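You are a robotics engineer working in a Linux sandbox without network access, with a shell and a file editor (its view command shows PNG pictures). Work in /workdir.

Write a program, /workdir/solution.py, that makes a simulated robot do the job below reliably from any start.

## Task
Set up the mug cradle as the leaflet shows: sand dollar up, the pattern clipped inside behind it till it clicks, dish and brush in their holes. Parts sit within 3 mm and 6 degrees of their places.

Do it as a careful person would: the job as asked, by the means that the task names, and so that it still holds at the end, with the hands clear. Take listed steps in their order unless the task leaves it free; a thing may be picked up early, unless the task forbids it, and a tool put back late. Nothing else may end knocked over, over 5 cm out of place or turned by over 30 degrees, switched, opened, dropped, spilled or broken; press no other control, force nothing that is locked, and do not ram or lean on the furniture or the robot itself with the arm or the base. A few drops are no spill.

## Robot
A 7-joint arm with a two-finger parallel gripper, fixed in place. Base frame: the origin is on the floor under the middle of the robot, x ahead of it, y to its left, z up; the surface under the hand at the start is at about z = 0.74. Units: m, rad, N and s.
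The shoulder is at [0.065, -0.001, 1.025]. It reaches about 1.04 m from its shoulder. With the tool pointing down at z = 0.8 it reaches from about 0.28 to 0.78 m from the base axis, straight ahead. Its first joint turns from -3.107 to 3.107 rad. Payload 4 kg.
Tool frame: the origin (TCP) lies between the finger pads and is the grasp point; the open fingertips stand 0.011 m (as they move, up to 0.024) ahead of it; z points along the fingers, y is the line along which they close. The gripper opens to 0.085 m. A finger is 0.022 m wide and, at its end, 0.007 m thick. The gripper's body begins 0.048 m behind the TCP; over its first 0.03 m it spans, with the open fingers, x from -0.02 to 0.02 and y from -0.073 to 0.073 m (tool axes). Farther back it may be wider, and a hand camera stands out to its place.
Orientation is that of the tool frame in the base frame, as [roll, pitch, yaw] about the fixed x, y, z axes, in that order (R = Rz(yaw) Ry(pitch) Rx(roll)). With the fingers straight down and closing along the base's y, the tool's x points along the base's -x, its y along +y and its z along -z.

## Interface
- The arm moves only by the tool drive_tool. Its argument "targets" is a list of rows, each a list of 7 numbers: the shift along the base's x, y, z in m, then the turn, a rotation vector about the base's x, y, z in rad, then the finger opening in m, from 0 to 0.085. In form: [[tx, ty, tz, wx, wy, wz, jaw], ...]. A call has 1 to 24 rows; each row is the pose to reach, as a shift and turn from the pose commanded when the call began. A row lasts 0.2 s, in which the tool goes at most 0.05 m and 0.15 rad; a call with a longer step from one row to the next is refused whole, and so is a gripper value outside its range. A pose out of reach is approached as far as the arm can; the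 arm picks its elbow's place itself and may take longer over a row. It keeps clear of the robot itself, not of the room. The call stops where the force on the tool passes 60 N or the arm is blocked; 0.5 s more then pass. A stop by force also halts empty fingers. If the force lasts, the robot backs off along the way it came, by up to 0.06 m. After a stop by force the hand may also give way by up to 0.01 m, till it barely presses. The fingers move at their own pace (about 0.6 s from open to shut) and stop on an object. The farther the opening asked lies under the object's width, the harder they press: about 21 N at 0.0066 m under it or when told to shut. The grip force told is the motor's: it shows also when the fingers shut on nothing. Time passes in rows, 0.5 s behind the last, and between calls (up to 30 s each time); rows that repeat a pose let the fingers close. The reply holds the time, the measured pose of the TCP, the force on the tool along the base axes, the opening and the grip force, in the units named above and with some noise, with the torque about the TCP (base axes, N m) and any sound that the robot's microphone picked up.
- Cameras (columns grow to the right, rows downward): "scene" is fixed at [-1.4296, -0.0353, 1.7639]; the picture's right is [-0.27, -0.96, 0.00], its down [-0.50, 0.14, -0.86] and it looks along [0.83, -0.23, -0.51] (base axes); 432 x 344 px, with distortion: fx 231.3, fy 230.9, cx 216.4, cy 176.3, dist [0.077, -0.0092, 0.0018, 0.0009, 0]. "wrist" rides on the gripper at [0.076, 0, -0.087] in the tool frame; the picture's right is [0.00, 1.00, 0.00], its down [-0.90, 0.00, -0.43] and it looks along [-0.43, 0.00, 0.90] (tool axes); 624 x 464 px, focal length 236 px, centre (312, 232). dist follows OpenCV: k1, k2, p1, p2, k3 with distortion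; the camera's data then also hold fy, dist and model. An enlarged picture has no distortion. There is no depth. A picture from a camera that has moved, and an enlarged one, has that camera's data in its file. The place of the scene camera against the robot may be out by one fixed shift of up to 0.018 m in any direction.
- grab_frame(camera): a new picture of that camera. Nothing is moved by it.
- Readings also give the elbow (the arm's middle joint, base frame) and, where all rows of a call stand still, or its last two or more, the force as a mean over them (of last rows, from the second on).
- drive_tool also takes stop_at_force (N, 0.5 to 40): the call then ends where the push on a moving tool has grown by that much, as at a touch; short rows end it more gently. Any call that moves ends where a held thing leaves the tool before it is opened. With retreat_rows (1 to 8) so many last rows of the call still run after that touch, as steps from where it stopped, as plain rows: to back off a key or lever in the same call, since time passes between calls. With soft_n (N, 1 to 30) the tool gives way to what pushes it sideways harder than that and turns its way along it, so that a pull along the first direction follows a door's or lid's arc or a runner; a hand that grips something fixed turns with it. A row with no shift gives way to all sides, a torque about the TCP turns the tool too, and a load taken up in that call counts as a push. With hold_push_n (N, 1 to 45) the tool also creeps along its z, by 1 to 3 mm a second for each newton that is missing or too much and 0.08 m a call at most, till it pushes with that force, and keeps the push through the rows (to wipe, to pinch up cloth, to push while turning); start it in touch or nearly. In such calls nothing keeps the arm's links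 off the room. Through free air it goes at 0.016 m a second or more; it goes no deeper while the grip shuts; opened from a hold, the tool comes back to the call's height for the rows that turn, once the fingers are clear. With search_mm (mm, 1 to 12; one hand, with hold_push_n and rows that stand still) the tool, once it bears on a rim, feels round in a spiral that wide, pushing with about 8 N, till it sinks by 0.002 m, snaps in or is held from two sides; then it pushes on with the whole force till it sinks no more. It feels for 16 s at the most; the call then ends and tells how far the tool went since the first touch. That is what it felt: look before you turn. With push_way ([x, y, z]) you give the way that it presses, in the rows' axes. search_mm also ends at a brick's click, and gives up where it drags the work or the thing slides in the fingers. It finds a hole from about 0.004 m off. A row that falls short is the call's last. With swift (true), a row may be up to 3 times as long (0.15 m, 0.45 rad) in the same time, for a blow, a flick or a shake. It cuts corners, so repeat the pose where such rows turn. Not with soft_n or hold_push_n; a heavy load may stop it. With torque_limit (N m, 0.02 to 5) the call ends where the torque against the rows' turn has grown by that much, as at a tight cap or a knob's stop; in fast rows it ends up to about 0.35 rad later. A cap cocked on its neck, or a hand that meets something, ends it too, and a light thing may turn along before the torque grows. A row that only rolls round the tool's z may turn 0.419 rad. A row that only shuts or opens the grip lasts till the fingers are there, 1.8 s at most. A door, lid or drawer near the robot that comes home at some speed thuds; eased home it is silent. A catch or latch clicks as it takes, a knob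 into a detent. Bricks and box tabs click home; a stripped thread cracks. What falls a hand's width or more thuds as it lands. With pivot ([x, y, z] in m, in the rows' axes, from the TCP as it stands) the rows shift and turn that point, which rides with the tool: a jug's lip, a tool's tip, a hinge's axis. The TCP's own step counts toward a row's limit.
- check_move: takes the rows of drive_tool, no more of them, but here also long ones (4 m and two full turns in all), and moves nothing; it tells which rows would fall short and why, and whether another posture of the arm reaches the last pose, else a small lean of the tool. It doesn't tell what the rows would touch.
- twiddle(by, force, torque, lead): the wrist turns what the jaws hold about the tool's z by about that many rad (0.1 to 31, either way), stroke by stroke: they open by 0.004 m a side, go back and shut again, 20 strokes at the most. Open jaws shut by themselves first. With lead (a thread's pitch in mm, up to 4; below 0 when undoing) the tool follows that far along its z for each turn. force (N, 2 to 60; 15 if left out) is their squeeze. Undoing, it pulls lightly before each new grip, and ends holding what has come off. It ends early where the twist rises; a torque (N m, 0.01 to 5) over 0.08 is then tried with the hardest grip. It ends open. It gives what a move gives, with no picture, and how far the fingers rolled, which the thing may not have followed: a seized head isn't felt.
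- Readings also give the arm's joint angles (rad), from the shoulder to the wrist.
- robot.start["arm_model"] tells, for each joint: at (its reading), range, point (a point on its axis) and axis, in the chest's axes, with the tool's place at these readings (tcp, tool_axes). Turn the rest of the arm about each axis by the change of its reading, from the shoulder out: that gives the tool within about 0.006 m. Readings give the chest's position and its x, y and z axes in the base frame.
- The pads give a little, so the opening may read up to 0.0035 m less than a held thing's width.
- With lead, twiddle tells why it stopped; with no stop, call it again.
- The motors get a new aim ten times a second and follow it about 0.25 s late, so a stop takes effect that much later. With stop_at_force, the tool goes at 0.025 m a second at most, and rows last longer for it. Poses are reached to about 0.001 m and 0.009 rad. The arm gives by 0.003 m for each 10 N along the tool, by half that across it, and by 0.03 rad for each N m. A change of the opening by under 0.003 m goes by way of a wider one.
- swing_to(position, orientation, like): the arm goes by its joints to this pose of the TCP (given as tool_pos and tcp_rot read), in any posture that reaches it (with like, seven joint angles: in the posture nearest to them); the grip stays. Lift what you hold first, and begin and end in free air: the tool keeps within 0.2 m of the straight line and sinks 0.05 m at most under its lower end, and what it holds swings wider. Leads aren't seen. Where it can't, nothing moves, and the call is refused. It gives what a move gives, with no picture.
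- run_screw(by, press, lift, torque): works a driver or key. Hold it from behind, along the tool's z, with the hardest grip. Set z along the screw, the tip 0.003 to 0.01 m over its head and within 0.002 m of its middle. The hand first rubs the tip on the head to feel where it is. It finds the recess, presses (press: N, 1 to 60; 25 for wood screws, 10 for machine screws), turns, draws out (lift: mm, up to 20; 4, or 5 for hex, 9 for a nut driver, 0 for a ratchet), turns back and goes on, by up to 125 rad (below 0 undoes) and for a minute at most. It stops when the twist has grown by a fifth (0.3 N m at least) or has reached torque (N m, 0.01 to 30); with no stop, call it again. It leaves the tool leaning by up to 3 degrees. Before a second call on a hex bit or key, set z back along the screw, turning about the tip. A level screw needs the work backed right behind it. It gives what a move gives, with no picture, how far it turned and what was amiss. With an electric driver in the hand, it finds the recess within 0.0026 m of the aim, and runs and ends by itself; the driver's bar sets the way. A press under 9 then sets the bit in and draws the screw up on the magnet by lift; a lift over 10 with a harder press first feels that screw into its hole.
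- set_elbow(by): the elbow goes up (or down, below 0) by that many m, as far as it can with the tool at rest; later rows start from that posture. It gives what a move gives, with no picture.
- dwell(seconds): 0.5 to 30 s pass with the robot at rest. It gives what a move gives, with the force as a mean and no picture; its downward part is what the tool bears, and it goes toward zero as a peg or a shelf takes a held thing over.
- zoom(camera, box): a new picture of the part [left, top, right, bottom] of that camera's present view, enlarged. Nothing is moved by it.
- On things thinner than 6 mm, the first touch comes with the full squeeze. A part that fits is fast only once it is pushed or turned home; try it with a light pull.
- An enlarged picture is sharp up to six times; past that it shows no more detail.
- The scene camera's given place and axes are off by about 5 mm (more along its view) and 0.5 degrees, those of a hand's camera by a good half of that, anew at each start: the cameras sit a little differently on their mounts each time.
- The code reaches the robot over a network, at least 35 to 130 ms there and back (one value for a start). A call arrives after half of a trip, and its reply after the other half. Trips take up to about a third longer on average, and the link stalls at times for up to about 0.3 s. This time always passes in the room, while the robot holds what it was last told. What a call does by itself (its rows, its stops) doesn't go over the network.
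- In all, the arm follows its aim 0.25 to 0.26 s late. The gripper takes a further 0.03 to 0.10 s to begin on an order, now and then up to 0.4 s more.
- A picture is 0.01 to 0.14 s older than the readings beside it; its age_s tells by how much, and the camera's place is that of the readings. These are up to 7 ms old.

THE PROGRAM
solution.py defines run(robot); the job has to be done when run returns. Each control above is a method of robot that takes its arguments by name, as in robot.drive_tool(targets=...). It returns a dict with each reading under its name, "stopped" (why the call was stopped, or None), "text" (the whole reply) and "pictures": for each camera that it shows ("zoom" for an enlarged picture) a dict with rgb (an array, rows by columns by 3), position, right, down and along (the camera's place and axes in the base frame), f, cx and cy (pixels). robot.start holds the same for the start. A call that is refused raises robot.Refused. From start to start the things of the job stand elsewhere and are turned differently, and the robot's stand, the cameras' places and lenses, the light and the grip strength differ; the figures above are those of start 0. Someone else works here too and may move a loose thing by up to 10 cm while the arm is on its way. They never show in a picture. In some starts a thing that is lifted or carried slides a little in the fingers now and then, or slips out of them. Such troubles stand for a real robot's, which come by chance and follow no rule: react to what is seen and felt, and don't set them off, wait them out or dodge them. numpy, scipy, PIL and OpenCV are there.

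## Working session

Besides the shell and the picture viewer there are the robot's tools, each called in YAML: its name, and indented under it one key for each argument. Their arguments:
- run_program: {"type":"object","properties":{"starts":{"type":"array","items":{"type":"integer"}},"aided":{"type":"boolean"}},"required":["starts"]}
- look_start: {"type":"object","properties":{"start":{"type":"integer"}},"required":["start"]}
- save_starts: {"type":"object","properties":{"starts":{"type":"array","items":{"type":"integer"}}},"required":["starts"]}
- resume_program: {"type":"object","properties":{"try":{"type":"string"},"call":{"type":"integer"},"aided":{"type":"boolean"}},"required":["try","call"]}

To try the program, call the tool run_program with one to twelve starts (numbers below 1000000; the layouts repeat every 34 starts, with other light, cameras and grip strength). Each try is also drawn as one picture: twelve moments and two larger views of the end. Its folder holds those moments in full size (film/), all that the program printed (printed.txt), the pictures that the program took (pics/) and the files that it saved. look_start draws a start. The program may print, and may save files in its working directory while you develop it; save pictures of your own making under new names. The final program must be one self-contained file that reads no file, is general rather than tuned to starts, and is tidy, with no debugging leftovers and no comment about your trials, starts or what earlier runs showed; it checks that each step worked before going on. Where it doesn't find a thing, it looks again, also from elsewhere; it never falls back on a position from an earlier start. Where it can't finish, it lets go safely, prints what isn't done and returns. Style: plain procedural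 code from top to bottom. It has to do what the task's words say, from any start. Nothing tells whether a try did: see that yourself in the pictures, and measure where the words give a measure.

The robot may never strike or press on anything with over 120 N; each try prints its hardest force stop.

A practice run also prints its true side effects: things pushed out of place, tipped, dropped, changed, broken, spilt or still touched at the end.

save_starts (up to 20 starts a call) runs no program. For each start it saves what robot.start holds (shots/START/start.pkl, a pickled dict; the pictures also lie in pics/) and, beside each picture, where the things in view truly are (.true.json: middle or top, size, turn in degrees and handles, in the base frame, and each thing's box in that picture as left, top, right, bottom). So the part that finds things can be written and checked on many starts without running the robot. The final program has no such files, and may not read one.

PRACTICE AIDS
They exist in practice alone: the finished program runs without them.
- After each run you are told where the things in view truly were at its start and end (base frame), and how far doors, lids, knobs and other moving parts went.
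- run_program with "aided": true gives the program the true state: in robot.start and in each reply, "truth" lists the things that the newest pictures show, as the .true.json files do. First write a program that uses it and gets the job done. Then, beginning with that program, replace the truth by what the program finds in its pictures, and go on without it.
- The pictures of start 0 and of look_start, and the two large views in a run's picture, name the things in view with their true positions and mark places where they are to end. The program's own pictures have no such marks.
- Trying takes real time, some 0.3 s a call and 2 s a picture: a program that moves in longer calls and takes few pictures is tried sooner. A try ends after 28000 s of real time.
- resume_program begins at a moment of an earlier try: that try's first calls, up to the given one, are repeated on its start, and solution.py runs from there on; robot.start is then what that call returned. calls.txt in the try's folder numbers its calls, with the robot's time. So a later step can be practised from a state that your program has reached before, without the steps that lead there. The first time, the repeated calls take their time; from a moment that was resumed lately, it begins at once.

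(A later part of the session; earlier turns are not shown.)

```bash
cd /workdir && cat src/20_models.py src/60_travel.py src/65_survey.py
```

```text
# ---------------------------------------------------------------- the kit

KINDS = {"rear saddle": "saddle", "front saddle": "saddle", "foot peg": "peg", "handle peg": "peg",
         "mug": "mug", "clip": "clip", "dish": "dish", "brush": "brush",
         "clipped mug": "clipped mug", "clip stand": "stand"}
PARTS = list(KINDS)[:8]
MUGS = ("mug", "clipped mug")
RODS = ("peg", "brush")

# The cradle's frame lies in the middle of the base's top face; the mug's mouth faces +x.
BASE_HALF = np.array([134.6, 104.6]) * MM
BASE_THICK = 20 * MM
BOARD_THICK = 18 * MM
STAND_HEIGHT = 98.3 * MM
WOOD = np.array([213, 165, 112])
HOLE_DEPTH = 10 * MM
SLOT_HALF = np.array([6.7, 60.6]) * MM
HOLES = {name: np.array([x, y, 0]) * MM for name, x, y in (
    ("rear saddle", -52, -12), ("front saddle", -0.1, -12), ("foot peg", -92, -12),
    ("handle peg", -17.6, 77.5), ("dish", 87.8, -49.9), ("brush", 97.8, 60))}
BORES = {"peg": 8.6 * MM, "dish": 25.7 * MM, "brush": 6.8 * MM}

# The mug's frame lies in its foot, with x to the handle and y to the sand dollar.
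RIM_RADIUS = 54.4 * MM
MUG_HEIGHT = 94.3 * MM
TAPER = 5 * DEG
HANDLE = np.array([[x, 0, z] for x, z in ((57, 80), (65, 83), (75, 84), (84, 78), (90, 67), (89.5, 55),
                                          (85, 44), (77, 35), (67, 29), (55, 25))]) * MM
# Half outlines of the sand dollar and the pattern card: the way round the wall, and the depth under the rim.
EMBLEM = np.array([(0, 58), (7, 55.3), (14, 50), (20, 42.5), (21.2, 38), (20.5, 29), (17.5, 22), (14, 16.5)]) * MM
CARD = np.array([(0, 61.5), (26.5, 61.5), (29.4, 3.6), (9, 3.6)]) * MM

# The clip's frame lies under its block, with y to the card's hollow side; this is its place on the mug.
CLIP_SEAT = shift([0, RIM_RADIUS, MUG_HEIGHT]) @ turn(Z * np.pi)
# It goes on a little high and tipped, so that its card guides the rim in between its legs.
CLIP_ENTRY = shift(-Y * 2.2 * MM) @ turn(X * 3 * DEG)
SEATS = {name: shift(middle - Z * HOLE_DEPTH) for name, middle in HOLES.items()}
SEATS["mug"] = SEATS["clipped mug"] = frame(np.array([-83.4, -12, 72.3]) * MM, [np.cos(7 * DEG), 0, np.sin(7 * DEG)], Y)

# Each shape is a list of convex pieces, with z up as the part stands on its board.
HORN = np.array([[x, y, z] for x in (-5.9, 5.9)
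                 for y, z in ((0, 0), (59.7, 0), (59.7, 66.5), (52.1, 66.5), (0, 14.3))]) * MM
BLOCK = np.vstack([(np.array([6, 5.4, 7]) + 2 * unit(box((0, 1), (0, 1), (0, 1))[1:])) * corner + Z * 9
                   for corner in box((-1, 1), (-1, 1), (-1, 1))]) * MM
LOOP = np.vstack([HANDLE + Y * 5 * MM, HANDLE - Y * 5 * MM])
SHAPES = {
    "saddle": [HORN, HORN * [1, -1, 1]],
    "peg": [lathe([(6.3, 0), (7.9, 1.6), (7.9, 81), (6.3, 82.6)])],
    "mug": [lathe([(30, 0), (44, 9), (49.5, 22), (56, 94.3)]), LOOP],
    "clip": [BLOCK, box((-7.5, 7.5), (-5.5, -3.3), (1, -9.3)) * MM],
    "dish": [lathe([(25, 0), (25, 24)])],
    "brush": [lathe([(6, 0), (6, 85), (5.5, 102)]), lathe([(4, 124), (4.7, 133), (3.6, 142), (0.6, 150)])],
    "stand": [box((-12, 12), (-2, 2), (0, -80)) * MM],
}
SHAPES["clipped mug"] = SHAPES["mug"] + [apply(CLIP_SEAT, BLOCK)]
# These pieces take up room but are not of the part's colour.
TRIMS = {"clip": [np.vstack([box((-28, 28), (11, 16), (-4, -62)), box((-8, 8), (3,), (-4, -62))]) * MM],
         "brush": [lathe([(5.4, 102), (4.4, 124)])]}
WIDTHS = {"saddle": 0.012, "peg": 0.016, "mug": 0.006, "clip": 0.016, "clipped mug": 0.016, "dish": 0.05, "brush": 0.012}
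OPENINGS = {"saddle": 0.036, "peg": 0.045, "mug": 0.025, "clip": 0.04, "clipped mug": 0.04, "dish": 0.072, "brush": 0.045}
# How many turns about its z leave a part looking the same.
SYMMETRY = {"saddle": 2, "peg": 18, "mug": 1, "clip": 1, "clipped mug": 1, "dish": 18, "brush": 18}
# How a loose part may rest: the height of its frame over the table, and its tilt about x.
RESTS = {kind: [shift(Z * height * MM) @ turn(X * tilt * DEG) for height, tilt in rests] for kind, rests in {
    "saddle": [(6, 0), (18, 0)], "peg": [(6, 0), (18, 0)], "brush": [(6, 0), (18, 0)], "mug": [(18, 0), (0, 0)],
    "dish": [(18, 0), (10, 0), (0, 0)], "clip": [(98.2, -5.7), (79.4, 2), (61.4, 2)],
    "clipped mug": [(18, 0), (0, 0)]}.items()}
# How a part is set down to be gripped anew, and where the base has room for that.
STOPOVERS = {kind: shift(Z * height * MM) @ turn(X * 90 * DEG) @ shift(-Z * middle * MM)
             for kind, height, middle in (("saddle", 59.7, 33), ("peg", 7.9, 41), ("brush", 6, 75), ("dish", 25, 12))}
FREE_PLACES = np.array([(52, 25, 0), (-95, 62, 0), (45, -62, 0)]) * MM
# A peg, or the brush's handle, turned end for end.
REVERSED = {kind: shift(Z * length * MM) @ turn(X * np.pi) for kind, length in (("peg", 82.6), ("brush", 102))}


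def body(kind):
    return SHAPES[kind] + TRIMS.get(kind, [])


def middle_of(kind):
    points = np.vstack(SHAPES[kind])
    return (points.min(0) + points.max(0)) / 2


def depth_outside(pieces, points):
    """How far points lie outside a shape; below zero inside it."""
    planes = [ConvexHull(piece).equations for piece in pieces]
    return np.min([(points @ p[:, :3].T + p[:, 3]).max(1) for p in planes], 0)


def lattice(pieces, spacing, margin):
    """Evenly spaced points through the box round a shape."""
    low, high = np.vstack(pieces).min(0) - margin, np.vstack(pieces).max(0) + margin
    return box(*[np.linspace(a, b, int((b - a) / spacing) + 2) for a, b in zip(low, high)])


@cache
def surface_points(kind):
    """Points spread over a part, to keep the arm clear of it."""
    points = lattice(body(kind), 9 * MM, 0)
    return np.vstack([points[abs(depth_outside(body(kind), points) + 2 * MM) < 2.5 * MM]]
                     + [piece[::3] if len(piece) > 30 else piece for piece in body(kind)])


def wall_edges(half, radius):
    """Points round a figure on a wall with that radius at the rim, directions out of it, and the wall's normals."""
    length = np.r_[0, np.cumsum(np.linalg.norm(np.diff(half, axis=0), axis=1))]
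    half = np.column_stack([np.interp(np.arange(0.7 * MM, length[-1], 1.5 * MM), length, column) for column in half.T])
    way, depth = np.vstack([half[::-1] * [-1, 1], half]).T
    radius = radius - depth * TAPER
    facing = heading(np.pi / 2 - way / radius)
    points = facing * radius[:, None] + Z * (MUG_HEIGHT - depth[:, None])
    return points, unit(np.cross(facing, np.gradient(points, axis=0))), facing


# ---------------------------------------------------------------- moving through free air

def obstacles(skip=()):
    clouds = [apply(pose, surface_points(KINDS[name])) for name, pose in state["seen"].items() if name not in skip]
    return np.vstack(clouds + [np.zeros((1, 3))])


def hand_boxes(opening):
    """Boxes round fingers, knuckles, palm, camera and wrist, as low and high corners in the tool frame."""
    half, tip = opening / 2, fingertip(opening)
    wide = 0.06 + 0.15 * opening
    return np.array([[(-0.011, half, tip - 0.04), (0.011, half + 0.011, tip)],
                     [(-0.011, -half - 0.011, tip - 0.04), (0.011, -half, tip)],
                     [(-0.018, half, -0.048), (0.018, half + 0.031, tip - 0.038)],
                     [(-0.018, -half - 0.031, -0.048), (0.018, -half, tip - 0.038)],
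                     [(-0.02, -wide, -0.11), (0.02, wide, -0.048)],
                     [(-0.038, -0.045, -0.15), (0.038, 0.045, -0.075)],
                     [(0.03, -0.045, -0.135), (0.098, 0.045, -0.075)],
                     [(-0.045, -0.045, -0.36), (0.045, 0.045, -0.15)]])


def headroom(points):
    """The height of points over the boards, and over the leaflet that leans behind the cradle."""
    offset = points - state["middle"]
    behind, aside = offset @ state["back"], offset @ np.cross(Z, state["back"])
    leaflet = np.clip((behind - 0.17) * 1.37, 0, 0.28) * (abs(aside) < 0.28)
    return points[..., 2] - state["table"] - np.maximum(leaflet, BOARD_THICK)


def clearance(tool, opening, cloud, gripping=False):
    """How far the hand stays from the cloud and from what lies under it.

    The fingers may come nearer than the rest, and for gripping they may go down to the table.
    """
    boxes = hand_boxes(opening)
    corners = apply(tool, boxes[:, np.indices((2, 2, 2)).reshape(3, -1).T, np.arange(3)])
    heights = headroom(corners)
    if gripping:
        heights[:4] = corners[:4, :, 2] - state["table"]
    room = np.minimum(box_distances(boxes, apply(inverse(tool), cloud)), heights.min(1))
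    return min(4 * max(room[:2].min(), 0), room[:2].min() + 8 * MM, room[2:].min())


def loaded_clearance(tool, cloud):
    """The clearance of the hand together with what it holds."""
    room = clearance(tool, max(state["opening"], state["jaw"]), cloud)
    if state["held"]:
        load, part = surface_points(KINDS[state["held"]]), tool @ state["grip"]
        bounds = np.array([[piece.min(0), piece.max(0)] for piece in body(KINDS[state["held"]])])
        room = min(room, box_distances(bounds, apply(inverse(part), cloud)).min(), headroom(apply(part, load)).min())
    return room


def path_clearance(path):
    cloud = obstacles()
    return np.array([loaded_clearance(forward(joints)[0], cloud) for joints in path])


def raised(joints, height):
    """A posture like the given one with the TCP at least that high, drawn in or out as reach demands."""
    tool = forward(joints)[0]
    if tool[2, 3] >= height:
        return joints
    outward = unit((tool[:3, 3] - state["shoulder"]) * [1, 1, 0])
    for pull in (0, -0.03, 0.03, -0.06, 0.06, -0.1, -0.15):
        found = solve_joints(shift(Z * (height - tool[2, 3]) + outward * pull) @ tool, joints)
        if found is not None and found[3] > 0.3:
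            return found
    return joints


def joint_path(corners, pace):
    """Postures through the corners, a row apart, with a gentle start and end."""
    fine = np.vstack([np.linspace(a, b, 12) for a, b in zip(corners, corners[1:])])
    tools = [forward(joints)[0] for joints in fine]
    steps = np.array([gap(a, b) for a, b in zip(tools, tools[1:])]) / [0.044, 0.135]
    rows = np.r_[0, np.cumsum(np.maximum(steps.max(1), abs(np.diff(fine, axis=0)).max(1) / 0.15))] / pace
    count = int(np.ceil(rows[-1])) + 2
    speed = np.minimum(1, np.minimum(np.arange(1, count + 1), np.arange(count, 0, -1)) / 3)
    marks = np.cumsum(speed) / speed.sum() * rows[-1]
    return np.column_stack([np.interp(marks, rows, column) for column in fine.T])


def raise_elbow(robot):
    if abs(state["joints"][2] * np.sin(state["joints"][1])) > 0.4:
        check_hold(note(robot.set_elbow(by=0.3)))


def swing(robot, poses, path):
    """Follows a path by the joints, in stages; a stage that the robot refuses is driven instead."""
    ends = np.linspace(-1, len(path) - 1, len(path) // 8 + 2).astype(int)
    for last, row in zip(ends, ends[1:]):
        orientation = Rotation.from_matrix(poses[row][:3, :3]).as_euler("xyz").tolist()
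        try:
            reply = note(robot.swing_to(position=poses[row][:3, 3].tolist(), orientation=orientation, like=path[row].tolist()))
            state["aim"] = state["tool"] if reply["stopped"] else poses[row]
            check_hold(reply)
        except robot.Refused:
            reply = drive(robot, line(state["aim"], poses[last + 1]) + poses[last + 2:row + 1])
        if reply["stopped"]:
            raise Trouble("the arm met something on its way")


def travel(robot, pose, joints):
    """Takes the tool over everything on the table to a pose, arriving in the given posture."""
    raise_elbow(robot)
    start, best = state["joints"], (-1, None)
    ends = path_clearance([start, joints])
    for height in (0, 0.2, 0.26, 0.32, 0.38):
        level = state["table"] + height
        path = joint_path([start, raised(start, level), raised(joints, level), joints], 0.8 if state["held"] else 1)
        tips = np.array([forward(q)[0][:3, 3] for q in path])
        away = np.linalg.norm(tips[:, None] - [state["tool"][:3, 3], pose[:3, 3]], axis=2)
        margin = np.min(path_clearance(path) - np.minimum(0.04, (ends + 0.2 * away).min(1) - 0.003))
        if margin > best[0]:
            best = (margin, path)
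        if margin > 0:
            break
    path = best[1]
    poses = [forward(q)[0] for q in path[:-1]] + [pose]
    dbg("travel", len(path), height, best[0], joints)
    if start[5] * joints[5] < 0:
        swing(robot, poses, path)
    elif drive(robot, poses + [pose] * 2)["stopped"]:
        raise Trouble("the arm met something on its way")
    elif gap(state["tool"], pose) @ np.array([1, 0.1]) > 0.006 or abs(state["joints"] - joints)[4:].max() > 2:
        nearest = int(np.argmin([gap(state["tool"], p) @ np.array([1, 0.3]) for p in poses]))
        swing(robot, poses[nearest:], path[nearest:])


def effort(joints, origin):
    """The cost of going to a posture from another."""
    return strain(joints) + 0.15 * abs(joints - origin).max() + 0.6 * (joints[5] * origin[5] < 0)


def look_from(robot, place, target, roll=None):
    """Brings the camera to a place, or as near to it as it reaches, facing the target."""
    sight = inverse(frame(state["eye"][:3, 3], [-0.2, 0, 1], X))
    cloud, best = obstacles(), (np.inf, None, None)
    for pull in (0, 0.04, -0.04, 0.08, -0.08, 0.12, 0.18, -0.14, 0.26):
        origin = place - heading(bearing(place)) * pull
        for angle in np.arange(-180, 180, 20) * DEG:
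            cost = 12 * abs(pull) + (0 if roll is None else abs(angle - roll))
            tool = frame(origin, target - origin, heading(bearing(place) + angle)) @ sight
            if cost < best[0] and loaded_clearance(tool, cloud) > 0.03:
                for joints in postures(tool):
                    best = min(best, (cost + effort(joints, state["joints"]), tool, joints), key=lambda way: way[0])
    if best[1] is None:
        raise Trouble("no place to look from is in reach")
    travel(robot, best[1], best[2])


# ---------------------------------------------------------------- looking round

def base_corners():
    return apply(state["base"], box((-0.15, 0.15), (-0.12, 0.12), (0,)))


def part_corners(name, pose, margin=0.015):
    points = np.vstack(body(KINDS[name]))
    return apply(pose, box(*zip(points.min(0) - margin, points.max(0) + margin)))


def area(middle, half):
    return np.r_[middle[:2], state["table"]] + np.vstack([ring(half, 0), ring(half, 0.11)])


def look_round(robot, middle, height, points, up=Z):
    """Three pictures of the points: from either side of the middle and from that high over it."""
    side = np.cross(Z, heading(bearing(middle)))
    side *= 1 if (state["tool"][:3, 3] - middle) @ side > 0 else -1
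    views = []
    for lean in (1, 0, -1):
        offset = 0.6 * lean * side + (0.1 - 0.5 * abs(lean)) * heading(bearing(middle)) + up
        look_from(robot, middle + height * offset, middle)
        views.append(snap(robot, points))
    return views


def overview(robot, middle):
    """A wide picture from high up, with the row of boards running across it."""
    look_from(robot, middle - 0.1 * heading(bearing(middle)) + 0.48 * Z, middle, 0)
    return snap(robot)


def first_sight(robot):
    """Looks for the cradle base until it is seen; gives a wide picture with the base in its middle."""
    first = bearing(state["tool"][:3, 3])
    guesses = [heading(first + degrees * DEG) * 0.55 + Z * (TABLE + BASE_THICK) for degrees in (0, -35, 35, -70, 70)]
    pose, score = spot_base(snap(robot))
    for guess in [pose[:3, 3]] * (score > 0.5) + guesses:
        state.update(middle=guess, back=heading(bearing(guess)))
        view = overview(robot, guess)
        pose, share = fit_base([view], spot_base(view)[0])
        dbg("first sight", score, pose, share)
        if share > 0.55:
            state.update(base=pose, middle=pose[:3, 3], back=heading(bearing(pose[:3, 3])))
            return view if np.linalg.norm(pose[:3, 3] - guess) < 0.06 else overview(robot, pose[:3, 3])
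    raise Trouble("the cradle base is nowhere in sight")


def note_row():
    """The row of boards tells where the leaflet leans."""
    ends = [[state["seen"][name][:3, 3] for name in names if name in state["seen"]] for names in (PARTS[:4], PARTS[4:])]
    if all(ends):
        first, second = (np.mean(end, 0) for end in ends)
        back = unit(np.cross(first - second, Z))
        state.update(middle=np.r_[(first + second)[:2] / 2, TABLE + BASE_THICK], back=back * np.sign(back @ state["back"]))


def survey(robot):
    """Finds the base, from it the camera's true place on the hand, and the parts on the boards beside it."""
    first_sight(robot)
    middle, side = state["middle"], np.cross(Z, state["back"])
    boards = {way: middle + 0.32 * way * side + 0.02 * state["back"] for way in (-1, 1)}
    base_views = [snap(robot, base_corners())]
    board_views = {way: [snap(robot, area(board, 0.22))] for way, board in boards.items()}
    for way, board in boards.items():
        look_from(robot, middle + 0.14 * way * side + 0.28 * Z, middle, -way * 80 * DEG)
        base_views.append(snap(robot, base_corners()))
        look_from(robot, board - 0.06 * heading(bearing(board)) + 0.38 * Z, board, 0)
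        base_views.append(snap(robot, base_corners()))
        board_views[way].append(snap(robot, area(board, 0.22)))
    state["base"], share = fit_base(base_views, state["base"], (14, 10, 7, 4, 2, 1.5), calibrate=True)
    dbg("base", state["base"], share, state["eye"])
    if share < 0.6:
        raise Trouble("the pictures of the cradle base do not agree")
    wood = apply(state["base"], level_grid(np.zeros(3), 0.09, 0.01))
    colour = np.median(sample(base_views[0]["rgb"], project(base_views[0], wood)), (0, 1))
    state["gain"] = (WOOD / colour).astype(np.float32)
    for name in PARTS:
        for way in (1, -1) if KINDS[name] in ("saddle", "peg") else (-1, 1):
            if detect(board_views[way], name, boards[way], 0.22):
                break
    note_row()


def recheck(views, middle):
    """Looks anew for the wooden parts round a place that are no longer as they were last seen."""
    for name in PARTS[:4]:
        pose = state["seen"].get(name)
        if pose is not None and np.linalg.norm(pose[:2, 3] - middle[:2]) < 0.15 and not mug_in_cradle():
            if fit_part([uncovered(view, [name]) for view in views], KINDS[name], pose, (1, 1, 1, 2, 2, 2))[1] < 0.4:
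                state["lost"].add(name)
                detect(views, name, middle, 0.2)


def find(robot, name):
    """Looks for a part, first round its last place and then all over the table."""
    side = np.cross(Z, state["back"]) * (1 if name in PARTS[:4] else -1)
    places = [state["middle"] + aside * side + behind * state["back"]
              for aside, behind in ((0.32, 0.04), (-0.32, 0.04), (0, 0), (0.55, -0.1), (-0.55, -0.1), (0, -0.15))]
    if name in state["seen"]:
        last = state["seen"][name][:3, 3]
        places = sorted(places + [last], key=lambda place: np.linalg.norm(place - last))
    state["lost"].add(name)
    set_jaw(robot, OPENINGS[KINDS[name]])
    for place in places:
        place = np.r_[place[:2], state["table"] + 0.04]
        views = look_round(robot, place, 0.33, area(place, 0.2))
        if detect(views, name, place, 0.2):
            return recheck(views, place)
    raise Trouble(f"the {name} is nowhere in sight")


def note_boards(views, middle):
    """Notes the tops of the boards round a fallen part, to keep the fingers off them."""
    ground, votes = level_grid(np.r_[middle[:2], state["table"] + BOARD_THICK], 0.12, 4 * MM), 0
    for view in map(uncovered, views):
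        pixels = project(view, ground)
        wood = woodiness(sample(view["rgb"], pixels) * state["gain"]) > 0.99
        votes = votes + (sample(view["free"], pixels) > 0.99) * np.where(wood, 1, -2)
    tops = cv2.morphologyEx(np.uint8(votes > 0), cv2.MORPH_OPEN, np.ones((3, 3)))
    state["boards"] = np.vstack([ground[tops > 0], ground[tops > cv2.erode(tops, None)] - Z * BOARD_THICK * 0.6])


def study(robot, name):
    """Takes a close look at a loose part, from the side on which the mug does not hide it."""
    pose = state["seen"][name]
    middle = apply(pose, marks(KINDS[name])[0].mean(0))
    points = area(middle, 0.11) if name == "mug" else part_corners(name, pose, 0.025 if upright(pose) else 0.05)
    away = (middle - apply(seat_of("mug"), middle_of("mug"))) * [1, 1, 0]
    views = look_round(robot, middle, 0.22, points, Z + 0.5 * unit(away) * (mug_in_cradle() and np.linalg.norm(away) < 0.15))
    if not detect(views, name, middle, 0.05):
        state["lost"].add(name)
        raise Trouble(f"the {name} is not where it was")
    if not upright(state["seen"][name]):
        note_boards(views, middle)


def note_clip_stand():
    """The clip hangs on a steel tongue, or stands on its card and leans on that tongue."""
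    clip = state["seen"]["clip"]
    hung = clip[2, 3] > state["table"] + STAND_HEIGHT - 8 * MM
    top = clip[:3, 3] - clip[:3, 1] * (0 if hung else 9.5 * MM)
    state["seen"].setdefault("clip stand", frame([*top[:2], state["table"] + STAND_HEIGHT], Z, clip[:3, 0]))


def over_base(pose):
    return np.all(abs(apply(inverse(state["base"]), pose[:3, 3])[:2]) < BASE_HALF)


def move_base(pose):
    """Notes a new pose of the base, and of the parts that it carries."""
    for name, part in state["seen"].items():
        if over_base(part):
            state["seen"][name] = pose @ inverse(state["base"]) @ part
    state["base"] = pose


def track_base(views):
    """Tells whether the base is where expected, as far as it shows; pictures from well above also correct its pose."""
    views, edges = [uncovered(view) for view in views], apply(state["base"], base_edges()[0][None])
    if sum(sample(view["free"], project(view, edges)).sum() for view in views) < 40:
        return True
    steep = max(towards_camera(view, state["base"], np.zeros(3))[2] for view in views) > 0.75
    pose, share = fit_base(views, state["base"], (6, 4, 2, 1.5) if steep else (2, 1.5))
    dbg("track base", steep, inverse(state["base"]) @ pose, share)
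    if steep and share > 0.5:
        move_base(pose)
    return share > 0.5


def find_base(robot):
    middle = state["base"][:3, 3]
    views = look_round(robot, middle, 0.38, area(middle, 0.28))
    guesses = [state["base"]] + [spot_base(view)[0] for view in views]
    pose, share = max((fit_base(views, guess, (10, 6, 4, 2, 1.5)) for guess in guesses), key=lambda fit: fit[1])
    dbg("find base", pose, share)
    if share < 0.35:
        raise Trouble("the cradle base is nowhere in sight")
    move_base(pose)
```

```bash
cd /workdir && cat src/56_spot.py; cat lg.sh; ./lg.sh 040_start106 'travel' 170 | sed -n 1,90p
```

```text
# ---------------------------------------------------------------- finding loose parts

@cache
def marks(kind):
    """Points that should show a part's look, and points near it that should not."""
    if kind in ("mug", "dish"):
        radius, height = (RIM_RADIUS, MUG_HEIGHT) if kind == "mug" else (23.5 * MM, 24 * MM)
        return ring(radius, height, 48), ring(radius + 8 * MM, height, 48)
    points = np.random.default_rng(0).permutation(lattice(SHAPES[kind], 3 * MM, 10 * MM))
    depth = depth_outside(SHAPES[kind], points)
    return points[depth < -MM][:60], points[(depth > 4 * MM) & (depth < 10 * MM)][:90]


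def evidence(view, kind, ground):
    """How much each point of a level grid looks like the part."""
    pixels = project(view, ground)
    rgb = sample(view["rgb"], pixels)
    disc = cv2.getStructuringElement(cv2.MORPH_ELLIPSE, (5, 5))
    if kind == "mug":
        like = ramp(cv2.morphologyEx(np.log(rgb.mean(2) + 20), cv2.MORPH_BLACKHAT, disc), 0.03, 0.25)
    elif kind == "dish":
        like = ramp(cv2.morphologyEx(np.log(rgb[..., 2] + 20), cv2.MORPH_TOPHAT, disc), 0.02, 0.15)
    else:
        like = likeness(kind, rgb)
    return np.where(sample(view["free"], pixels) > 0.99, like, np.float32(0.3))


def spot(views, kind, rest, middle, half):
    """The place near middle where a part, resting in the given way, suits all views best, with its score."""
    cell, layer = 2 * MM, 5 * MM
    inside, outside = (apply(rest, points) for points in marks(kind))
    points, centre = np.vstack([inside, outside]), inside.mean(0)
    weights = np.r_[np.full(len(inside), 1 / len(inside)), np.full(len(outside), -1 / len(outside))]
    border = int(np.linalg.norm((points - centre)[:, :2], axis=1).max() / cell) + 2
    ground = level_grid(np.r_[middle[:2], state["table"] + centre[2]], half + border * cell, cell)
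    levels = np.round((points[:, 2] - centre[2]) / layer).astype(int)
    volume = {k: np.sort([evidence(view, kind, ground + Z * k * layer) for view in views], 0)[:-1].mean(0) for k in set(levels)}
    size, best = len(ground) - 2 * border, (-np.inf, None)
    turns = 360 if abs(rest[2, 2]) < 0.7 else 180 if kind == "saddle" else 1
    for degrees in range(0, turns, 5):
        spin = turn(Z * degrees * DEG) @ shift(-centre)
        cells = np.round(apply(spin, points)[:, :2] / cell).astype(int) + border
        score = sum(w * volume[k][y:y + size, x:x + size] for w, k, (x, y) in zip(weights, levels, cells))
        _, top, _, (column, row) = cv2.minMaxLoc(score)
        if top > best[0]:
            best = (top, shift(ground[row + border, column + border]) @ spin @ rest)
    return best


def spot_fallen(views, kind, middle, half):
    """Poses near middle, however tilted, in which a part suits all views best."""
    random = np.random.default_rng(0)
    inside, outside = marks(kind)
    points, centre = np.vstack([inside, outside]), inside.mean(0)
    weights = np.r_[np.full(len(inside), 1 / len(inside)), np.full(len(outside), -0.7 / len(outside))]
    images = [np.where(view["free"] > 0.99, likeness(kind, view["rgb"]), np.float32(0.3)) for view in views]

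    def looks(spots):
        return np.array([sample(image, project(view, spots)) for view, image in zip(views, images)])

    def score(places, turns):
        spots = places[:, None] + (points - centre) @ turns.transpose(0, 2, 1)
        each = looks(spots) @ weights
        sunk = np.maximum(state["table"] - spots[:, :len(inside), 2].min(1), 0)
        return (each.mean(0) + each.min(0)) / 2 - 20 * sunk

    ground = level_grid(np.r_[middle[:2], state["table"]], half, 4 * MM)
    space = np.vstack([ground + Z * height * MM for height in range(5, 100, 6)])
    seeds = space.reshape(-1, 3)[np.argsort(-looks(space).sum(0).ravel() - 0.3 * random.random(space.size // 3))[:1500]]
    places, turns = np.repeat(seeds, 6, 0), Rotation.random(6 * len(seeds), random).as_matrix()
    keep = np.argsort(-score(places, turns))[:200]
    places, turns = places[keep], turns[keep]
    scores = score(places, turns)
    for stride in np.geomspace(8 * MM, 0.5 * MM, 160):
        new_places = places + random.normal(0, stride, places.shape)
        new_turns = Rotation.from_rotvec(random.normal(0, 40 * stride, places.shape)).as_matrix() @ turns
        new_scores = score(new_places, new_turns)
        better = new_scores > scores
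        places[better], turns[better], scores[better] = new_places[better], new_turns[better], new_scores[better]
    found = []
    for k in np.argsort(-scores):
        pose = frame(places[k], turns[k, :, 2], turns[k, :, 0]) @ shift(-centre)
        if len(found) < 4 and all(gap(pose, other)[0] > 0.015 for other in found):
            found.append(pose)
    return found


def face_handle(views, pose):
    """Turns a standing mug's pose to its handle, which shows beside the mug as a narrow band with two edges."""
    angles, score = np.arange(720) * 0.5 * DEG, 0
    arch = np.column_stack([np.interp(np.arange(0.5, 8.5, 0.2), np.arange(len(HANDLE)), column) for column in HANDLE.T])
    spine = arch[:, 0, None] * heading(angles)[:, None] + arch[:, 2, None] * Z
    for view in views:
        across = unit(np.cross(np.gradient(spine, axis=1), towards_camera(view, pose, spine))) * MM
        free, shown, edges = view["free"] * (1 - silhouette(view, SHAPES["mug"][:1], pose)), True, 1
        for side in (-1, 1):
            pixels = [project(view, apply(pose, spine + across * side * out)) for out in (4.5, 7, 10)]
            edge, near, far = (np.log(sample(view["rgb"], track) + 20) for track in pixels)
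            shown &= sample(free, pixels[2]) > 0.99
            edges *= np.clip(np.linalg.norm(edge - near, axis=2) - 1.2 * np.linalg.norm(far - near, axis=2), 0, 0.17)
        mean = np.sum(np.sqrt(edges) * shown, 1) / (shown.sum(1) + 8)
        score += np.sqrt(gaussian_filter1d(mean, 1.5, mode="wrap") + 0.003)
    return pose @ turn(Z * angles[np.argmax(score)])


def refine(views, kind, pose):
    """Fits a part that was spotted; the clip is tried facing every way."""
    if kind == "mug":
        pose, share = fit_part(views, kind, pose, (5, 5, 0.5, 0.2, 0.2, 0))
        return face_handle(views, pose), share
    if kind == "clip":
        block = shift(apply(pose, Z * 9 * MM))
        guesses = [block @ turn(Z * degrees * DEG) @ inverse(block) @ pose for degrees in range(0, 360, 30)]
        return max((fit_part(views, kind, guess, (3, 3, 1, 1, 1, 15)) for guess in guesses), key=lambda fit: fit[1])
    spin = 5 * (kind == "saddle")
    (pose, share), leaning = (fit_part(views, kind, pose, (5, 5, 5, lean, lean, spin)) for lean in (0, 5))
    if leaning[1] > share + 0.12:
        return leaning
    levels = [BASE_THICK, BASE_THICK - HOLE_DEPTH] if over_base(pose) else [0] + [rest[2, 3] for rest in RESTS[kind]]
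    rise = min((state["table"] + level - pose[2, 3] for level in levels), key=abs)
    if abs(rise) < 3 * MM:
        pose = fit_part(views, kind, shift(Z * rise) @ pose, (3, 3, 0, 0, 0, spin))[0]
    return pose, share


def upright(pose):
    return pose[2, 2] > 0.97


def fallen_fits(views, name, middle, half):
    """Fits of a part that may lie any way; a rod gets a level x axis."""
    kind, fits = KINDS[name], []
    guesses = [state["seen"][name]] + spot_fallen(views, kind, middle, half)
    for guess in guesses + [guess @ REVERSED[kind] for guess in guesses if kind == "brush"]:
        pose, share = fit_part(views, kind, guess, (5, 5, 5, 8, 8, 8))
        if kind in RODS:
            pose = frame(pose[:3, 3], pose[:3, 2], np.cross(Z, pose[:3, 2]))
        if share > 0.55 and apply(pose, np.vstack(SHAPES[kind]))[:, 2].min() > state["table"] - 4 * MM:
            fits.append((pose @ REVERSED[kind] if kind == "peg" and pose[2, 2] < 0 else pose, share - 0.1))
    return fits


def seated_fits(views, name):
    """Fits of the mug or the clip in the cradle, where it may have slid or rolled."""
    axis = seat_of("mug")
    guesses = [axis @ shift(Z * ahead * MM) @ turn(Z * roll * DEG) @ inverse(axis) @ seat_of(name)
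               for ahead in (0, 8, 16) for roll in (0, -12, 12, -30, 30)]
    fits = [fit_part(views, KINDS[name], guess, (2, 2, 5, 3, 3, 8)) for guess in guesses]
    return [fit for fit in fits if fit[1] > 0.5]


def detect(views, name, middle, half):
    """Looks for a part near middle; notes its pose and tells whether it was found."""
    kind, fits = KINDS[name], []
    views = [uncovered(view, [other for other in KINDS if other == name or KINDS[other] != kind]) for view in views]
    spots = sorted((spot(views, kind, rest, middle, half) for rest in RESTS[kind]), key=lambda found: -found[0])
    for score, guess in spots[:2]:
        if score > 0.25:
            pose, share = refine(views, kind, guess)
            fits += [(pose, share + score - spots[0][0])] * bool(share > 0.45)
    if name in state["seen"] and kind in ("saddle", "peg", "brush"):
        fits += fallen_fits([uncovered(view, [name]) for view in views], name, middle, half)
    if name in state["seen"] and kind in (*MUGS, "clip"):
        fits += seated_fits(views, name)
    for pose, share in sorted(fits, key=lambda f: -f[1])[:1]:
        dbg("detect", name, pose, share)
    if fits:
        state["seen"][name] = max(fits, key=lambda fit: fit[1])[0]
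        state["lost"].discard(name)
    return bool(fits)


#!/bin/bash
# lg.sh RUN [exclude-regex]
grep -Ev "${2:-travel|detect|track base|look at|lower|first sight}" /workdir/runs/$1/dbg.txt | sed -E 's/  */ /g; s/\[ /[/g; s/ \]/]/g; s/-0\.([] ])/0\1/g; s/([0-9])\.([] ])/\1\2/g' | cut -c1-${3:-150}
[c3 v1] first sight 0.6274 [333.3 559.7 760] [0 0 -132] 0.7394
[c8 v5] ! ['out of reach, approached as far as the arm can: row 1']
[c14 v8] ! ['out of reach, approached as far as the arm can: row 1']
[c18 v10] base [332.2 561.1 759.9] [0 0 -131.8] 0.9946 [76.4 0.3 -79.3] [-25.7 -0.1 89.8]
[c18 v10] detect rear saddle [56.2 772.7 746] [0 0 131.1] 0.997
[c18 v10] detect front saddle [95.4 727.7 746] [0 0 131] 0.9967
[c18 v10] detect foot peg [190.1 710.7 746] [0 0 0] 1
[c18 v10] detect handle peg [100 631.6 746] [0 0 0] 1
[c18 v10] detect mug [507.4 371.6 757.5] [0 0 156.5] 0.9019
[c18 v10] detect clip [642.7 360 836.9] [-5.3 0.3 -41.9] 0.825
[c18 v10] detect dish [452.5 271.8 758] [0 0 0] 1
[c18 v10] detect brush [521.3 211.7 746] [0 0 0] 0.9793
[c18 v10] PLAN rear saddle False 3.581 [0 -27.2 44.8] [180 30 90] [1.71 1.17 -0.01 0.59 0.49 1.13 1.99] [0.93 1.03 0 0.9 -0.56 1.22 -1.45]
[c20 v11] look at rear saddle [0.7 0.2 0] [0 0 0] 0.6938
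[c23 v12] look at rear saddle [0.1 -0.6 0] [0 0 0.1] 0.9517
[c25 v12] gripped 0.0119 [0.06 -0.47 0.01]
[c30 v13] track base True [-0.4 1.2 0] [0 0 0] 0.7606
[c33 v13] tap [-0.09 4.35 10.07] [-0.3 -1.1 -0.2]
[c36 v13] tap [1.56 -0.18 0.01] [-0.1 1 0.8]
[c39 v14] look at rear saddle [0.5 -0.4 0] [0 0 0] 0.6667
[c39 v14] PLAN front saddle False 1.994 [0 -28.6 45.3] [180 15 90] [1.57 1.14 0 0.56 0.21 1.28 2.24] [1.21 0.97 0 0.93 0.25 1.35 1.13]
[c42 v15] look at front saddle [0.7 0.7 0] [0 0 0] 0.7406
[c45 v16] look at front saddle [-0.3 -0.9 0] [0 0 0] 0.8485
[c47 v16] gripped 0.0119 [0.22 -0.01 -0.04]
[c50 v17] track base True [0.1 -1.9 0] [0 0 -0.1] 0.9471
[c53 v17] tap [-0.21 5.99 10.13] [0.3 0.4 0.9]
[c56 v17] tap [0 0.37 8.56] [-0.1 -0.8 0.5]
[c59 v17] tap [0.88 0.09 8.71] [-1.2 -0.1 -0.1]
[c62 v17] tap [-2.59 1.12 9.64] [0.4 -0.7 1]
[c65 v17] tap [-2.72 0.44 9.55] [-0.2 -0.1 1.2]
[c68 v17] tap [0.06 -0.2 8.32] [1.2 -0.6 -0.2]
[c71 v17] tap [0.2 -0.19 -0.1] [2.2 -0.9 -0.1]
[c74 v18] look at front saddle [0 0.9 0] [0 0 0.1] 0.7695
[c74 v18] PLAN foot peg False 0.7386 [0 -1.4 69.8] [-180 -15 90] [1.33 0.98 0 0.84 -0.17 1.11 0.65] [1.03 0.96 0 0.85 -0.18 1.13 0.75]
[c76 v19] look at foot peg [0.4 0.5 0] [0 0 0] 0.9703
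[c80 v19] gripped 0.0162 [0.1 -0.09 0]
[c83 v20] track base True [-0.6 0.6 0] [0 0 0.2] 0.9918
[c87 v20] tap [-0.36 3.41 4.49] [-0.1 -0.5 1.2]
[c90 v21] look at foot peg [-1.7 0.6 0] [0 0 0] 0.02913
[c96 v24] track base True [0.6 0.3 0] [0 0 0] 0.8804
[c96 v24] inspect rear saddle [-0.1 -0.6 -0.8] [0 0.1 -0.1] 0.8366
[c96 v24] inspect front saddle [0.1 -0.6 -0.9] [-0.1 0.1 -0.2] 0.9813
[c96 v24] inspect foot peg [-0.1 0.1 -0.3] [-0.7 -5.1 0.1] 0.2236
[c103 v27] detect foot peg [394.1 648.2 767] [-79.7 0 138] 0.758
[c109 v30] detect foot peg [394 648.5 766.5] [79.6 0 -42] 0.8911
[c109 v30] PLAN foot peg False 6.972 [0 -20.6 70.5] [-180 60 -90] [1.16 0.79 -0.01 1.32 0.18 0.72 -0.45] [0.69 1.02 0.01 1.25 -1.26 1.11 -1]
[c111 v31] look at foot peg [-0.4 0 0.1] [0 0.1 0] 0.9661
[c113 v32] look at foot peg [0 0 -0.1] [0 0.1 0] 0.8983
[c115 v32] TROUBLE the foot peg is not where it was
[c122 v35] detect foot peg [394.1 649 766.7] [79.7 0 -41.8] 0.7571
[c128 v38] detect foot peg [394.3 648.7 766.7] [79.7 0 -42] 0.9
[c128 v38] PLAN foot peg False 8.54 [0 -20.6 70.5] [-180 60 -90] [1.16 0.79 -0.01 1.32 0.18 0.71 -0.45] [0.69 1.02 0.01 1.25 -1.26 1.11 -1]
[c130 v39] look at foot peg [-0.1 0 0.1] [0 0.1 0] 0.9576
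[c132 v40] look at foot peg [0.2 0 0] [0 0 0] 0.8974
[c134 v40] TROUBLE the foot peg is not where it was
[c141 v43] detect foot peg [394.1 649.2 767.4] [-79.7 0 138.2] 0.778
[c147 v46] detect foot peg [394.2 649 766.7] [79.6 0 -41.8] 0.894
[c147 v46] PLAN foot peg False 8.649 [0 -19 77.2] [-180 -45 90] [1.15 0.71 -0.11 1.65 0.95 0.35 1.94] [0.78 0.94 0.01 1.16 -0.93 1.02 1.79]
[c149 v47] look at foot peg [0.3 0 0] [0 0.1 0] 0.9873
[c151 v48] look at foot peg [-0.1 -0.2 -1.3] [0 0.1 0] 1
[c153 v48] TROUBLE the foot peg is not where it was
[c160 v51] detect foot peg [394.3 649.2 767.4] [79.9 0 -41.6] 0.7886
[c166 v54] detect foot peg [394.7 649.5 766.4] [79.6 0 -41.8] 0.9
[c166 v54] PLAN foot peg False 9.748 [0 -19 77.2] [-180 -45 90] [1.15 0.71 -0.11 1.65 0.95 0.35 1.94] [0.78 0.94 0.01 1.16 -0.93 1.02 1.79]
[c168 v55] look at foot peg [0.4 -0.1 -0.3] [0 0.1 0] 1
[c170 v56] look at foot peg [-0.2 -0.3 -1.8] [0 0.1 0] 0.9872
[c172 v56] TROUBLE the foot peg is not where it was
[c179 v59] detect foot peg [394.5 649.5 767.1] [-79.7 0 138.3] 0.7822
[c185 v62] detect foot peg [394.7 649.5 766.8] [79.8 0 -41.8] 0.897
[c185 v62] PLAN foot peg False 10.3 [0 -20.6 70.5] [-180 60 -90] [1.16 0.79 -0.01 1.32 0.18 0.71 -0.44] [0.69 1.02 0.01 1.25 -1.26 1.11 -1]
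[c187 v63] look at foot peg [-0.3 0 0.2] [0 0.2 0] 1
[c189 v64] look at foot peg [0 0 0] [0 0 0] 0.9407
[c191 v64] TROUBLE the foot peg is not where it was
[c198 v67] detect foot peg [394.4 649.5 767.3] [79.7 0 -41.6] 0.752
[c204 v70] detect foot peg [394.7 649.6 766.7] [-79.7 0 138.3] 0.8911
[c204 v70] PLAN foot peg False 11.27 [0 -19 77.2] [-180 -45 90] [1.15 0.71 -0.11 1.65 0.95 0.35 1.93] [0.78 0.94 0.01 1.16 -0.93 1.02 1.79]
[c206 v71] look at foot peg [0.2 0 -0.1] [0 0.2 0] 0.9747
[c208 v72] look at foot peg [-0.1 -0.1 -0.7] [0 0 0] 1
[c210 v72] TROUBLE the foot peg is not where it was
[c217 v75] detect foot peg [394.8 649.6 767.5] [79.9 0 -41.4] 0.7758
[c223 v78] detect foot peg [394.9 649.8 766.3] [79.6 0 -41.5] 0.897
[c223 v78] PLAN foot peg False 11.86 [0 -19 77.2] [-180 45 -90] [1.14 0.71 -0.11 1.65 0.94 0.35 -1.2] [0.78 0.94 0.01 1.16 -0.93 1.02 -1.35]
[c225 v79] look at foot peg [-0.4 0.1 0.4] [0 0.2 0] 0.9344
[c227 v80] look at foot peg [0.1 0.1 0.4] [0 -0.2 0] 0.8852
[c229 v80] TROUBLE the foot peg is not where it was
[c236 v83] detect foot peg [395 649.9 766.7] [79.9 0 -41.5] 0.778
[c242 v86] detect foot peg [395 649.5 766.8] [-79.9 0 138.2] 0.8941
[c242 v86] PLAN foot peg False 12.84 [0 -19 77.2] [-180 -45 90] [1.15 0.71 -0.11 1.65 0.97 0.34 1.92] [0.78 0.94 0.01 1.16 -0.93 1.02 1.79]
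[c244 v87] look at foot peg [0.3 0 0] [0 -0.1 0] 1
[c246 v88] look at foot peg [0 -0.1 -0.8] [0 0.1 0] 0.987
```

```bash
cd /workdir && cat src/30_arm.py | sed -n 60,161p; cat dev.py | head -70; cat show.py; sed -n '83,90p;111,116p;149,153p' runs/040_start106/calls.txt | cut -c1-250; ls runs/040_start106
```

```text
def eased(tool):
    """The pose, leaned about its TCP as far as is needed to keep the elbow bent."""
    axis = unit(np.cross(Z, tool[:3, :3].T @ (tool[:3, 3] - state["shoulder"])))
    for _ in range(25):
        if np.linalg.norm(apply(tool, -0.31 * Z) - state["shoulder"]) > 0.724:
            tool = tool @ turn(axis * DEG)
    return tool


def note(reply):
    """Keeps the readings of a reply."""
    tool = shift(reply["tool_pos"])
    tool[:3, :3] = Rotation.from_euler("xyz", reply["tcp_rot"]).as_matrix()
    state.update(tool=tool, joints=np.array(reply["joint angles"]), opening=reply["opening"],
                 force=np.array(reply.get("mean force", reply["contact_force"])))
    sound = str(reply.get("heard"))
    if "snap" in sound or "pop" in sound:
        state["clicked"] = sound.rfind("snap") > sound.rfind("pop")
    return reply


def check_hold(reply):
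    name = state["held"]
    if name and (reply["opening"] < state["way"]["grip"].width * 0.5 or "left the tool" in reply["text"]):
        state["seen"][name] = state["tool"] @ state["grip"]
        state["lost"].add(name)
        state.update(held=None, aim=state["tool"] if reply["stopped"] else state["aim"])
        raise Trouble(f"the {name} slipped out of the fingers")


def point_of_stop(poses):
    """The commanded pose after a stop: on the line of the rows, as far along as the tool got."""
    fine = [pose for a, b in zip(poses, poses[1:]) for pose in line(a, b, 0.5 * MM)]
    nearest = min(fine, key=lambda pose: gap(pose, state["tool"]) @ np.array([1, 0.1]))
    return nearest if gap(nearest, state["tool"]) @ np.array([1, 0.1]) < 4 * MM else state["tool"]


def drive(robot, poses, **options):
    """Drives the tool through the poses, one to a row; ends early where a call is stopped."""
    for first in range(0, len(poses), 24):
        part, aim = poses[first:first + 24], state["aim"]
        rows = [np.r_[p[:3, 3] - aim[:3, 3], rotvec_of(p @ inverse(aim)), state["jaw"]].tolist() for p in part]
        reply = note(robot.drive_tool(targets=rows, **options))
        astray = reply["stopped"] or "out of reach" in reply["text"]
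        state["aim"] = point_of_stop([aim] + part) if astray else part[-1]
        check_hold(reply)
        if astray:
            break
    return reply


def line(start, end, step=0.04):
    """Poses along the straight way from start to end."""
    distance, angle = gap(start, end)
    count = max(1, int(np.ceil(max(distance / step, angle / 0.13))))
    twist = rotvec_of(inverse(start) @ end)
    return [shift((end[:3, 3] - start[:3, 3]) * k) @ start @ turn(twist * k) for k in np.arange(1, count + 1) / count]


def move(robot, pose, step=0.04, **options):
    return drive(robot, line(state["aim"], pose, step), **options)


def arrive(robot, pose, step=0.02):
    """Moves in free air and lets the arm come to rest."""
    return drive(robot, line(state["aim"], pose, step) + [pose] * 2)


def feel(robot, pose, force=5, step=0.005):
    """Moves until the pose is reached or something is touched; tells whether it was."""
    return bool(move(robot, pose, step, stop_at_force=force)["stopped"])


def true_aim(pose):
    """The pose to ask for so that the tool, with the error that it has now, reaches one close by."""
    return state["aim"] @ inverse(state["tool"]) @ pose


def set_jaw(robot, opening, rows=2):
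    state["jaw"] = opening
    return drive(robot, [state["aim"]] * rows)


def begin(robot):
    start = robot.start
    model = {key: np.array(start["arm_model"][key], float) for key in ("at", "range", "point", "axis", "tcp", "tool_axes")}
    model["axis"] = unit(model["axis"])
    model["tool"] = frame(model["tcp"], model["tool_axes"][2], model["tool_axes"][0])
    axes = np.array(start["chest axes"], float)
    state.clear()
    state.update(arm=model, chest=frame(start["chest position"], axes[2], axes[0]), jaw=WIDE, table=TABLE,
                 seen={}, lost=set(PARTS), held=None, clicked=False, tries=dict.fromkeys(KINDS, 0),
                 misses=[], cleared=[], boards=np.zeros((0, 3)))
    state["shoulder"] = apply(state["chest"], [*model["point"][0, :2], model["point"][1, 2]])
    note(start)
    state["aim"] = state["tool"]
    picture = start["pictures"].get("wrist") or robot.grab_frame(camera="wrist")["pictures"]["wrist"]
    state["lens"] = {"f": picture["f"], "centre": np.array([picture["cx"], picture["cy"]]),
                     "size": np.array(picture["rgb"].shape[1::-1])}
    state["eye"] = inverse(state["tool"]) @ frame(picture["position"], picture["along"], np.array(picture["right"]))


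import glob,pickle,types,time,sys,os
import numpy as np
np.set_printoptions(precision=2,suppress=True,linewidth=200)
for f in sorted(glob.glob('/workdir/src/[0-9]*.py')): exec(compile(open(f).read(),f,'exec'))
from truth import truth
def start(s):
    d=pickle.load(open(f'/workdir/shots/{s}/start.pkl','rb')); begin(types.SimpleNamespace(start=d)); return d
def sheet(ims,cols,w=None,f='/workdir/pics/a.png'):
    ims=[np.clip(i,0,255).astype('u1') for i in ims]
    ims=[np.dstack([i]*3) if i.ndim==2 else i for i in ims]
    if w: ims=[cv2.resize(i,(w,int(i.shape[0]*w/i.shape[1])),interpolation=cv2.INTER_AREA) for i in ims]
    h=max(i.shape[0] for i in ims); w=max(i.shape[1] for i in ims)
    W=np.zeros((h*-(-len(ims)//cols),w*cols,3),'u1')
    for k,i in enumerate(ims): W[h*(k//cols):h*(k//cols)+i.shape[0],w*(k%cols):w*(k%cols)+i.shape[1]]=i
    cv2.imwrite(f,W[...,::-1])
def pp(T): return f"{np.round(T[:3,3]*1000,1)} {np.round(Rotation.from_matrix(T[:3,:3]).as_euler('xyz',degrees=True),1)}"
NAMES={'saddle':'notched saddle','peg':'red peg','dish':'paint dish','brush':'chubby blue brush','clip':'pattern clip','mug':'frosted glass mug'}
def tpose(kind,x):
    T=shift([*x['centre'][:2],x['foot_top_z'][0]])@turn(Z*x['yaw']*DEG)
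    if kind=='clip': T=T@shift([0,-0.002,0.063])
    if kind=='mug': T=T@shift([0.0205,0,0])@turn(Z*np.pi)
    return T
def loadrun(D):
    if not os.path.isdir(D): D=sorted(glob.glob(f'/workdir/runs/{D}*'))[0]
    return pickle.load(open(D+'/views.pkl','rb'))
def getview(V,i,setstate=True):
    r=V[i]
    if setstate: state.update(pickle.loads(r['state']))
    v=make_view({**r['pic'],'rgb':cv2.imdecode(r['png'],1)},r['tool'],r['opening']); v['truth']=r['truth']; v['id']=i; return v
def draw(v,kind,pose,col=(0,255,0),im=None):
    im=v['rgb'].copy() if im is None else im
    for p in outline(v,SHAPES[kind],pose)[1]: cv2.circle(im,(int(p[0]*8),int(p[1]*8)),4,col,-1,shift=3)
    return im
def calrun(s):
    V=loadrun(f'016_start{s}'); vs=[getview(V,i) for i in range(14)]
    B,a=fit_base([vs[i] for i in (1,4,5,7,8)],state['base'],(14,10,7,4,2,1.5),True); state['base']=B
    wood=apply(B,box(np.linspace(-0.12,0.12,20),np.linspace(-0.09,0.09,20),(0,)))
    state['gain']=(np.array([213,165,112])/np.median(sample(vs[1]['rgb'],project(vs[1],wood)[None])[0],0)).astype(np.float32)
    return vs
def dbg(*a): print('   ',' '.join(pp(x) if isinstance(x,np.ndarray) and x.shape==(4,4) else (f'{x:.3g}' if isinstance(x,(float,np.floating)) else str(x)) for x in a))
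def crop(v,kind,P,size=(800,600),extra=None):
    px=outline(v,SHAPES[kind],P)[1][::3]
    if kind=='clip': px=np.vstack([px]+[project(v,apply(P@inverse(CLIP_SEAT),wall_edges(f,0.0514)[0])) for f in (CARD,EMBLEM)])
    if kind in MUGS: px=np.vstack([project(v,apply(P,q)) for q in (ring(RIM_RADIUS,MUG_HEIGHT,90),wall_edges(EMBLEM,0.056)[0],HANDLE)])
    c=(px.min(0)+px.max(0))/2; sc=min(np.array(size)/np.ptp(px,axis=0))*0.85; lo=c-np.array(size)/2/sc
    im=cv2.warpAffine(v['rgb']*(0.7+0.3*v['free'][...,None]),np.array([[sc,0,-sc*lo[0]],[0,sc,-sc*lo[1]]]),size)
    for q in (px-lo)*sc: cv2.circle(im,(int(q[0]*8),int(q[1]*8)),14,(0,255,0),-1,shift=3)
    return im
from dev import *
V=loadrun(sys.argv[1]); ims=[]
for i in sys.argv[4:]:
    im=cv2.imdecode(V[int(i)]['png'],1); cv2.putText(im,i,(5,25),0,0.9,(255,0,255),2); ims.append(im)
sheet(ims,int(sys.argv[2]),int(sys.argv[3]))
83 151.9 s zoom
84 153.8 s drive_tool
85 154.6 s drive_tool
86 160.0 s drive_tool
87 161.3 s drive_tool
88 162.5 s drive_tool
89 164.7 s drive_tool
90 164.8 s zoom
111 207.4 s zoom
112 209.1 s drive_tool
113 209.2 s zoom
114 211.4 s drive_tool
115 213.6 s drive_tool
116 214.8 s drive_tool
149 291.1 s zoom
150 292.7 s drive_tool
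151 292.8 s zoom
152 295.1 s drive_tool
153 297.3 s drive_tool
calls.txt
dbg.txt
film
film.png
log.txt
pics
printed.txt
solution.py
views.pkl
```

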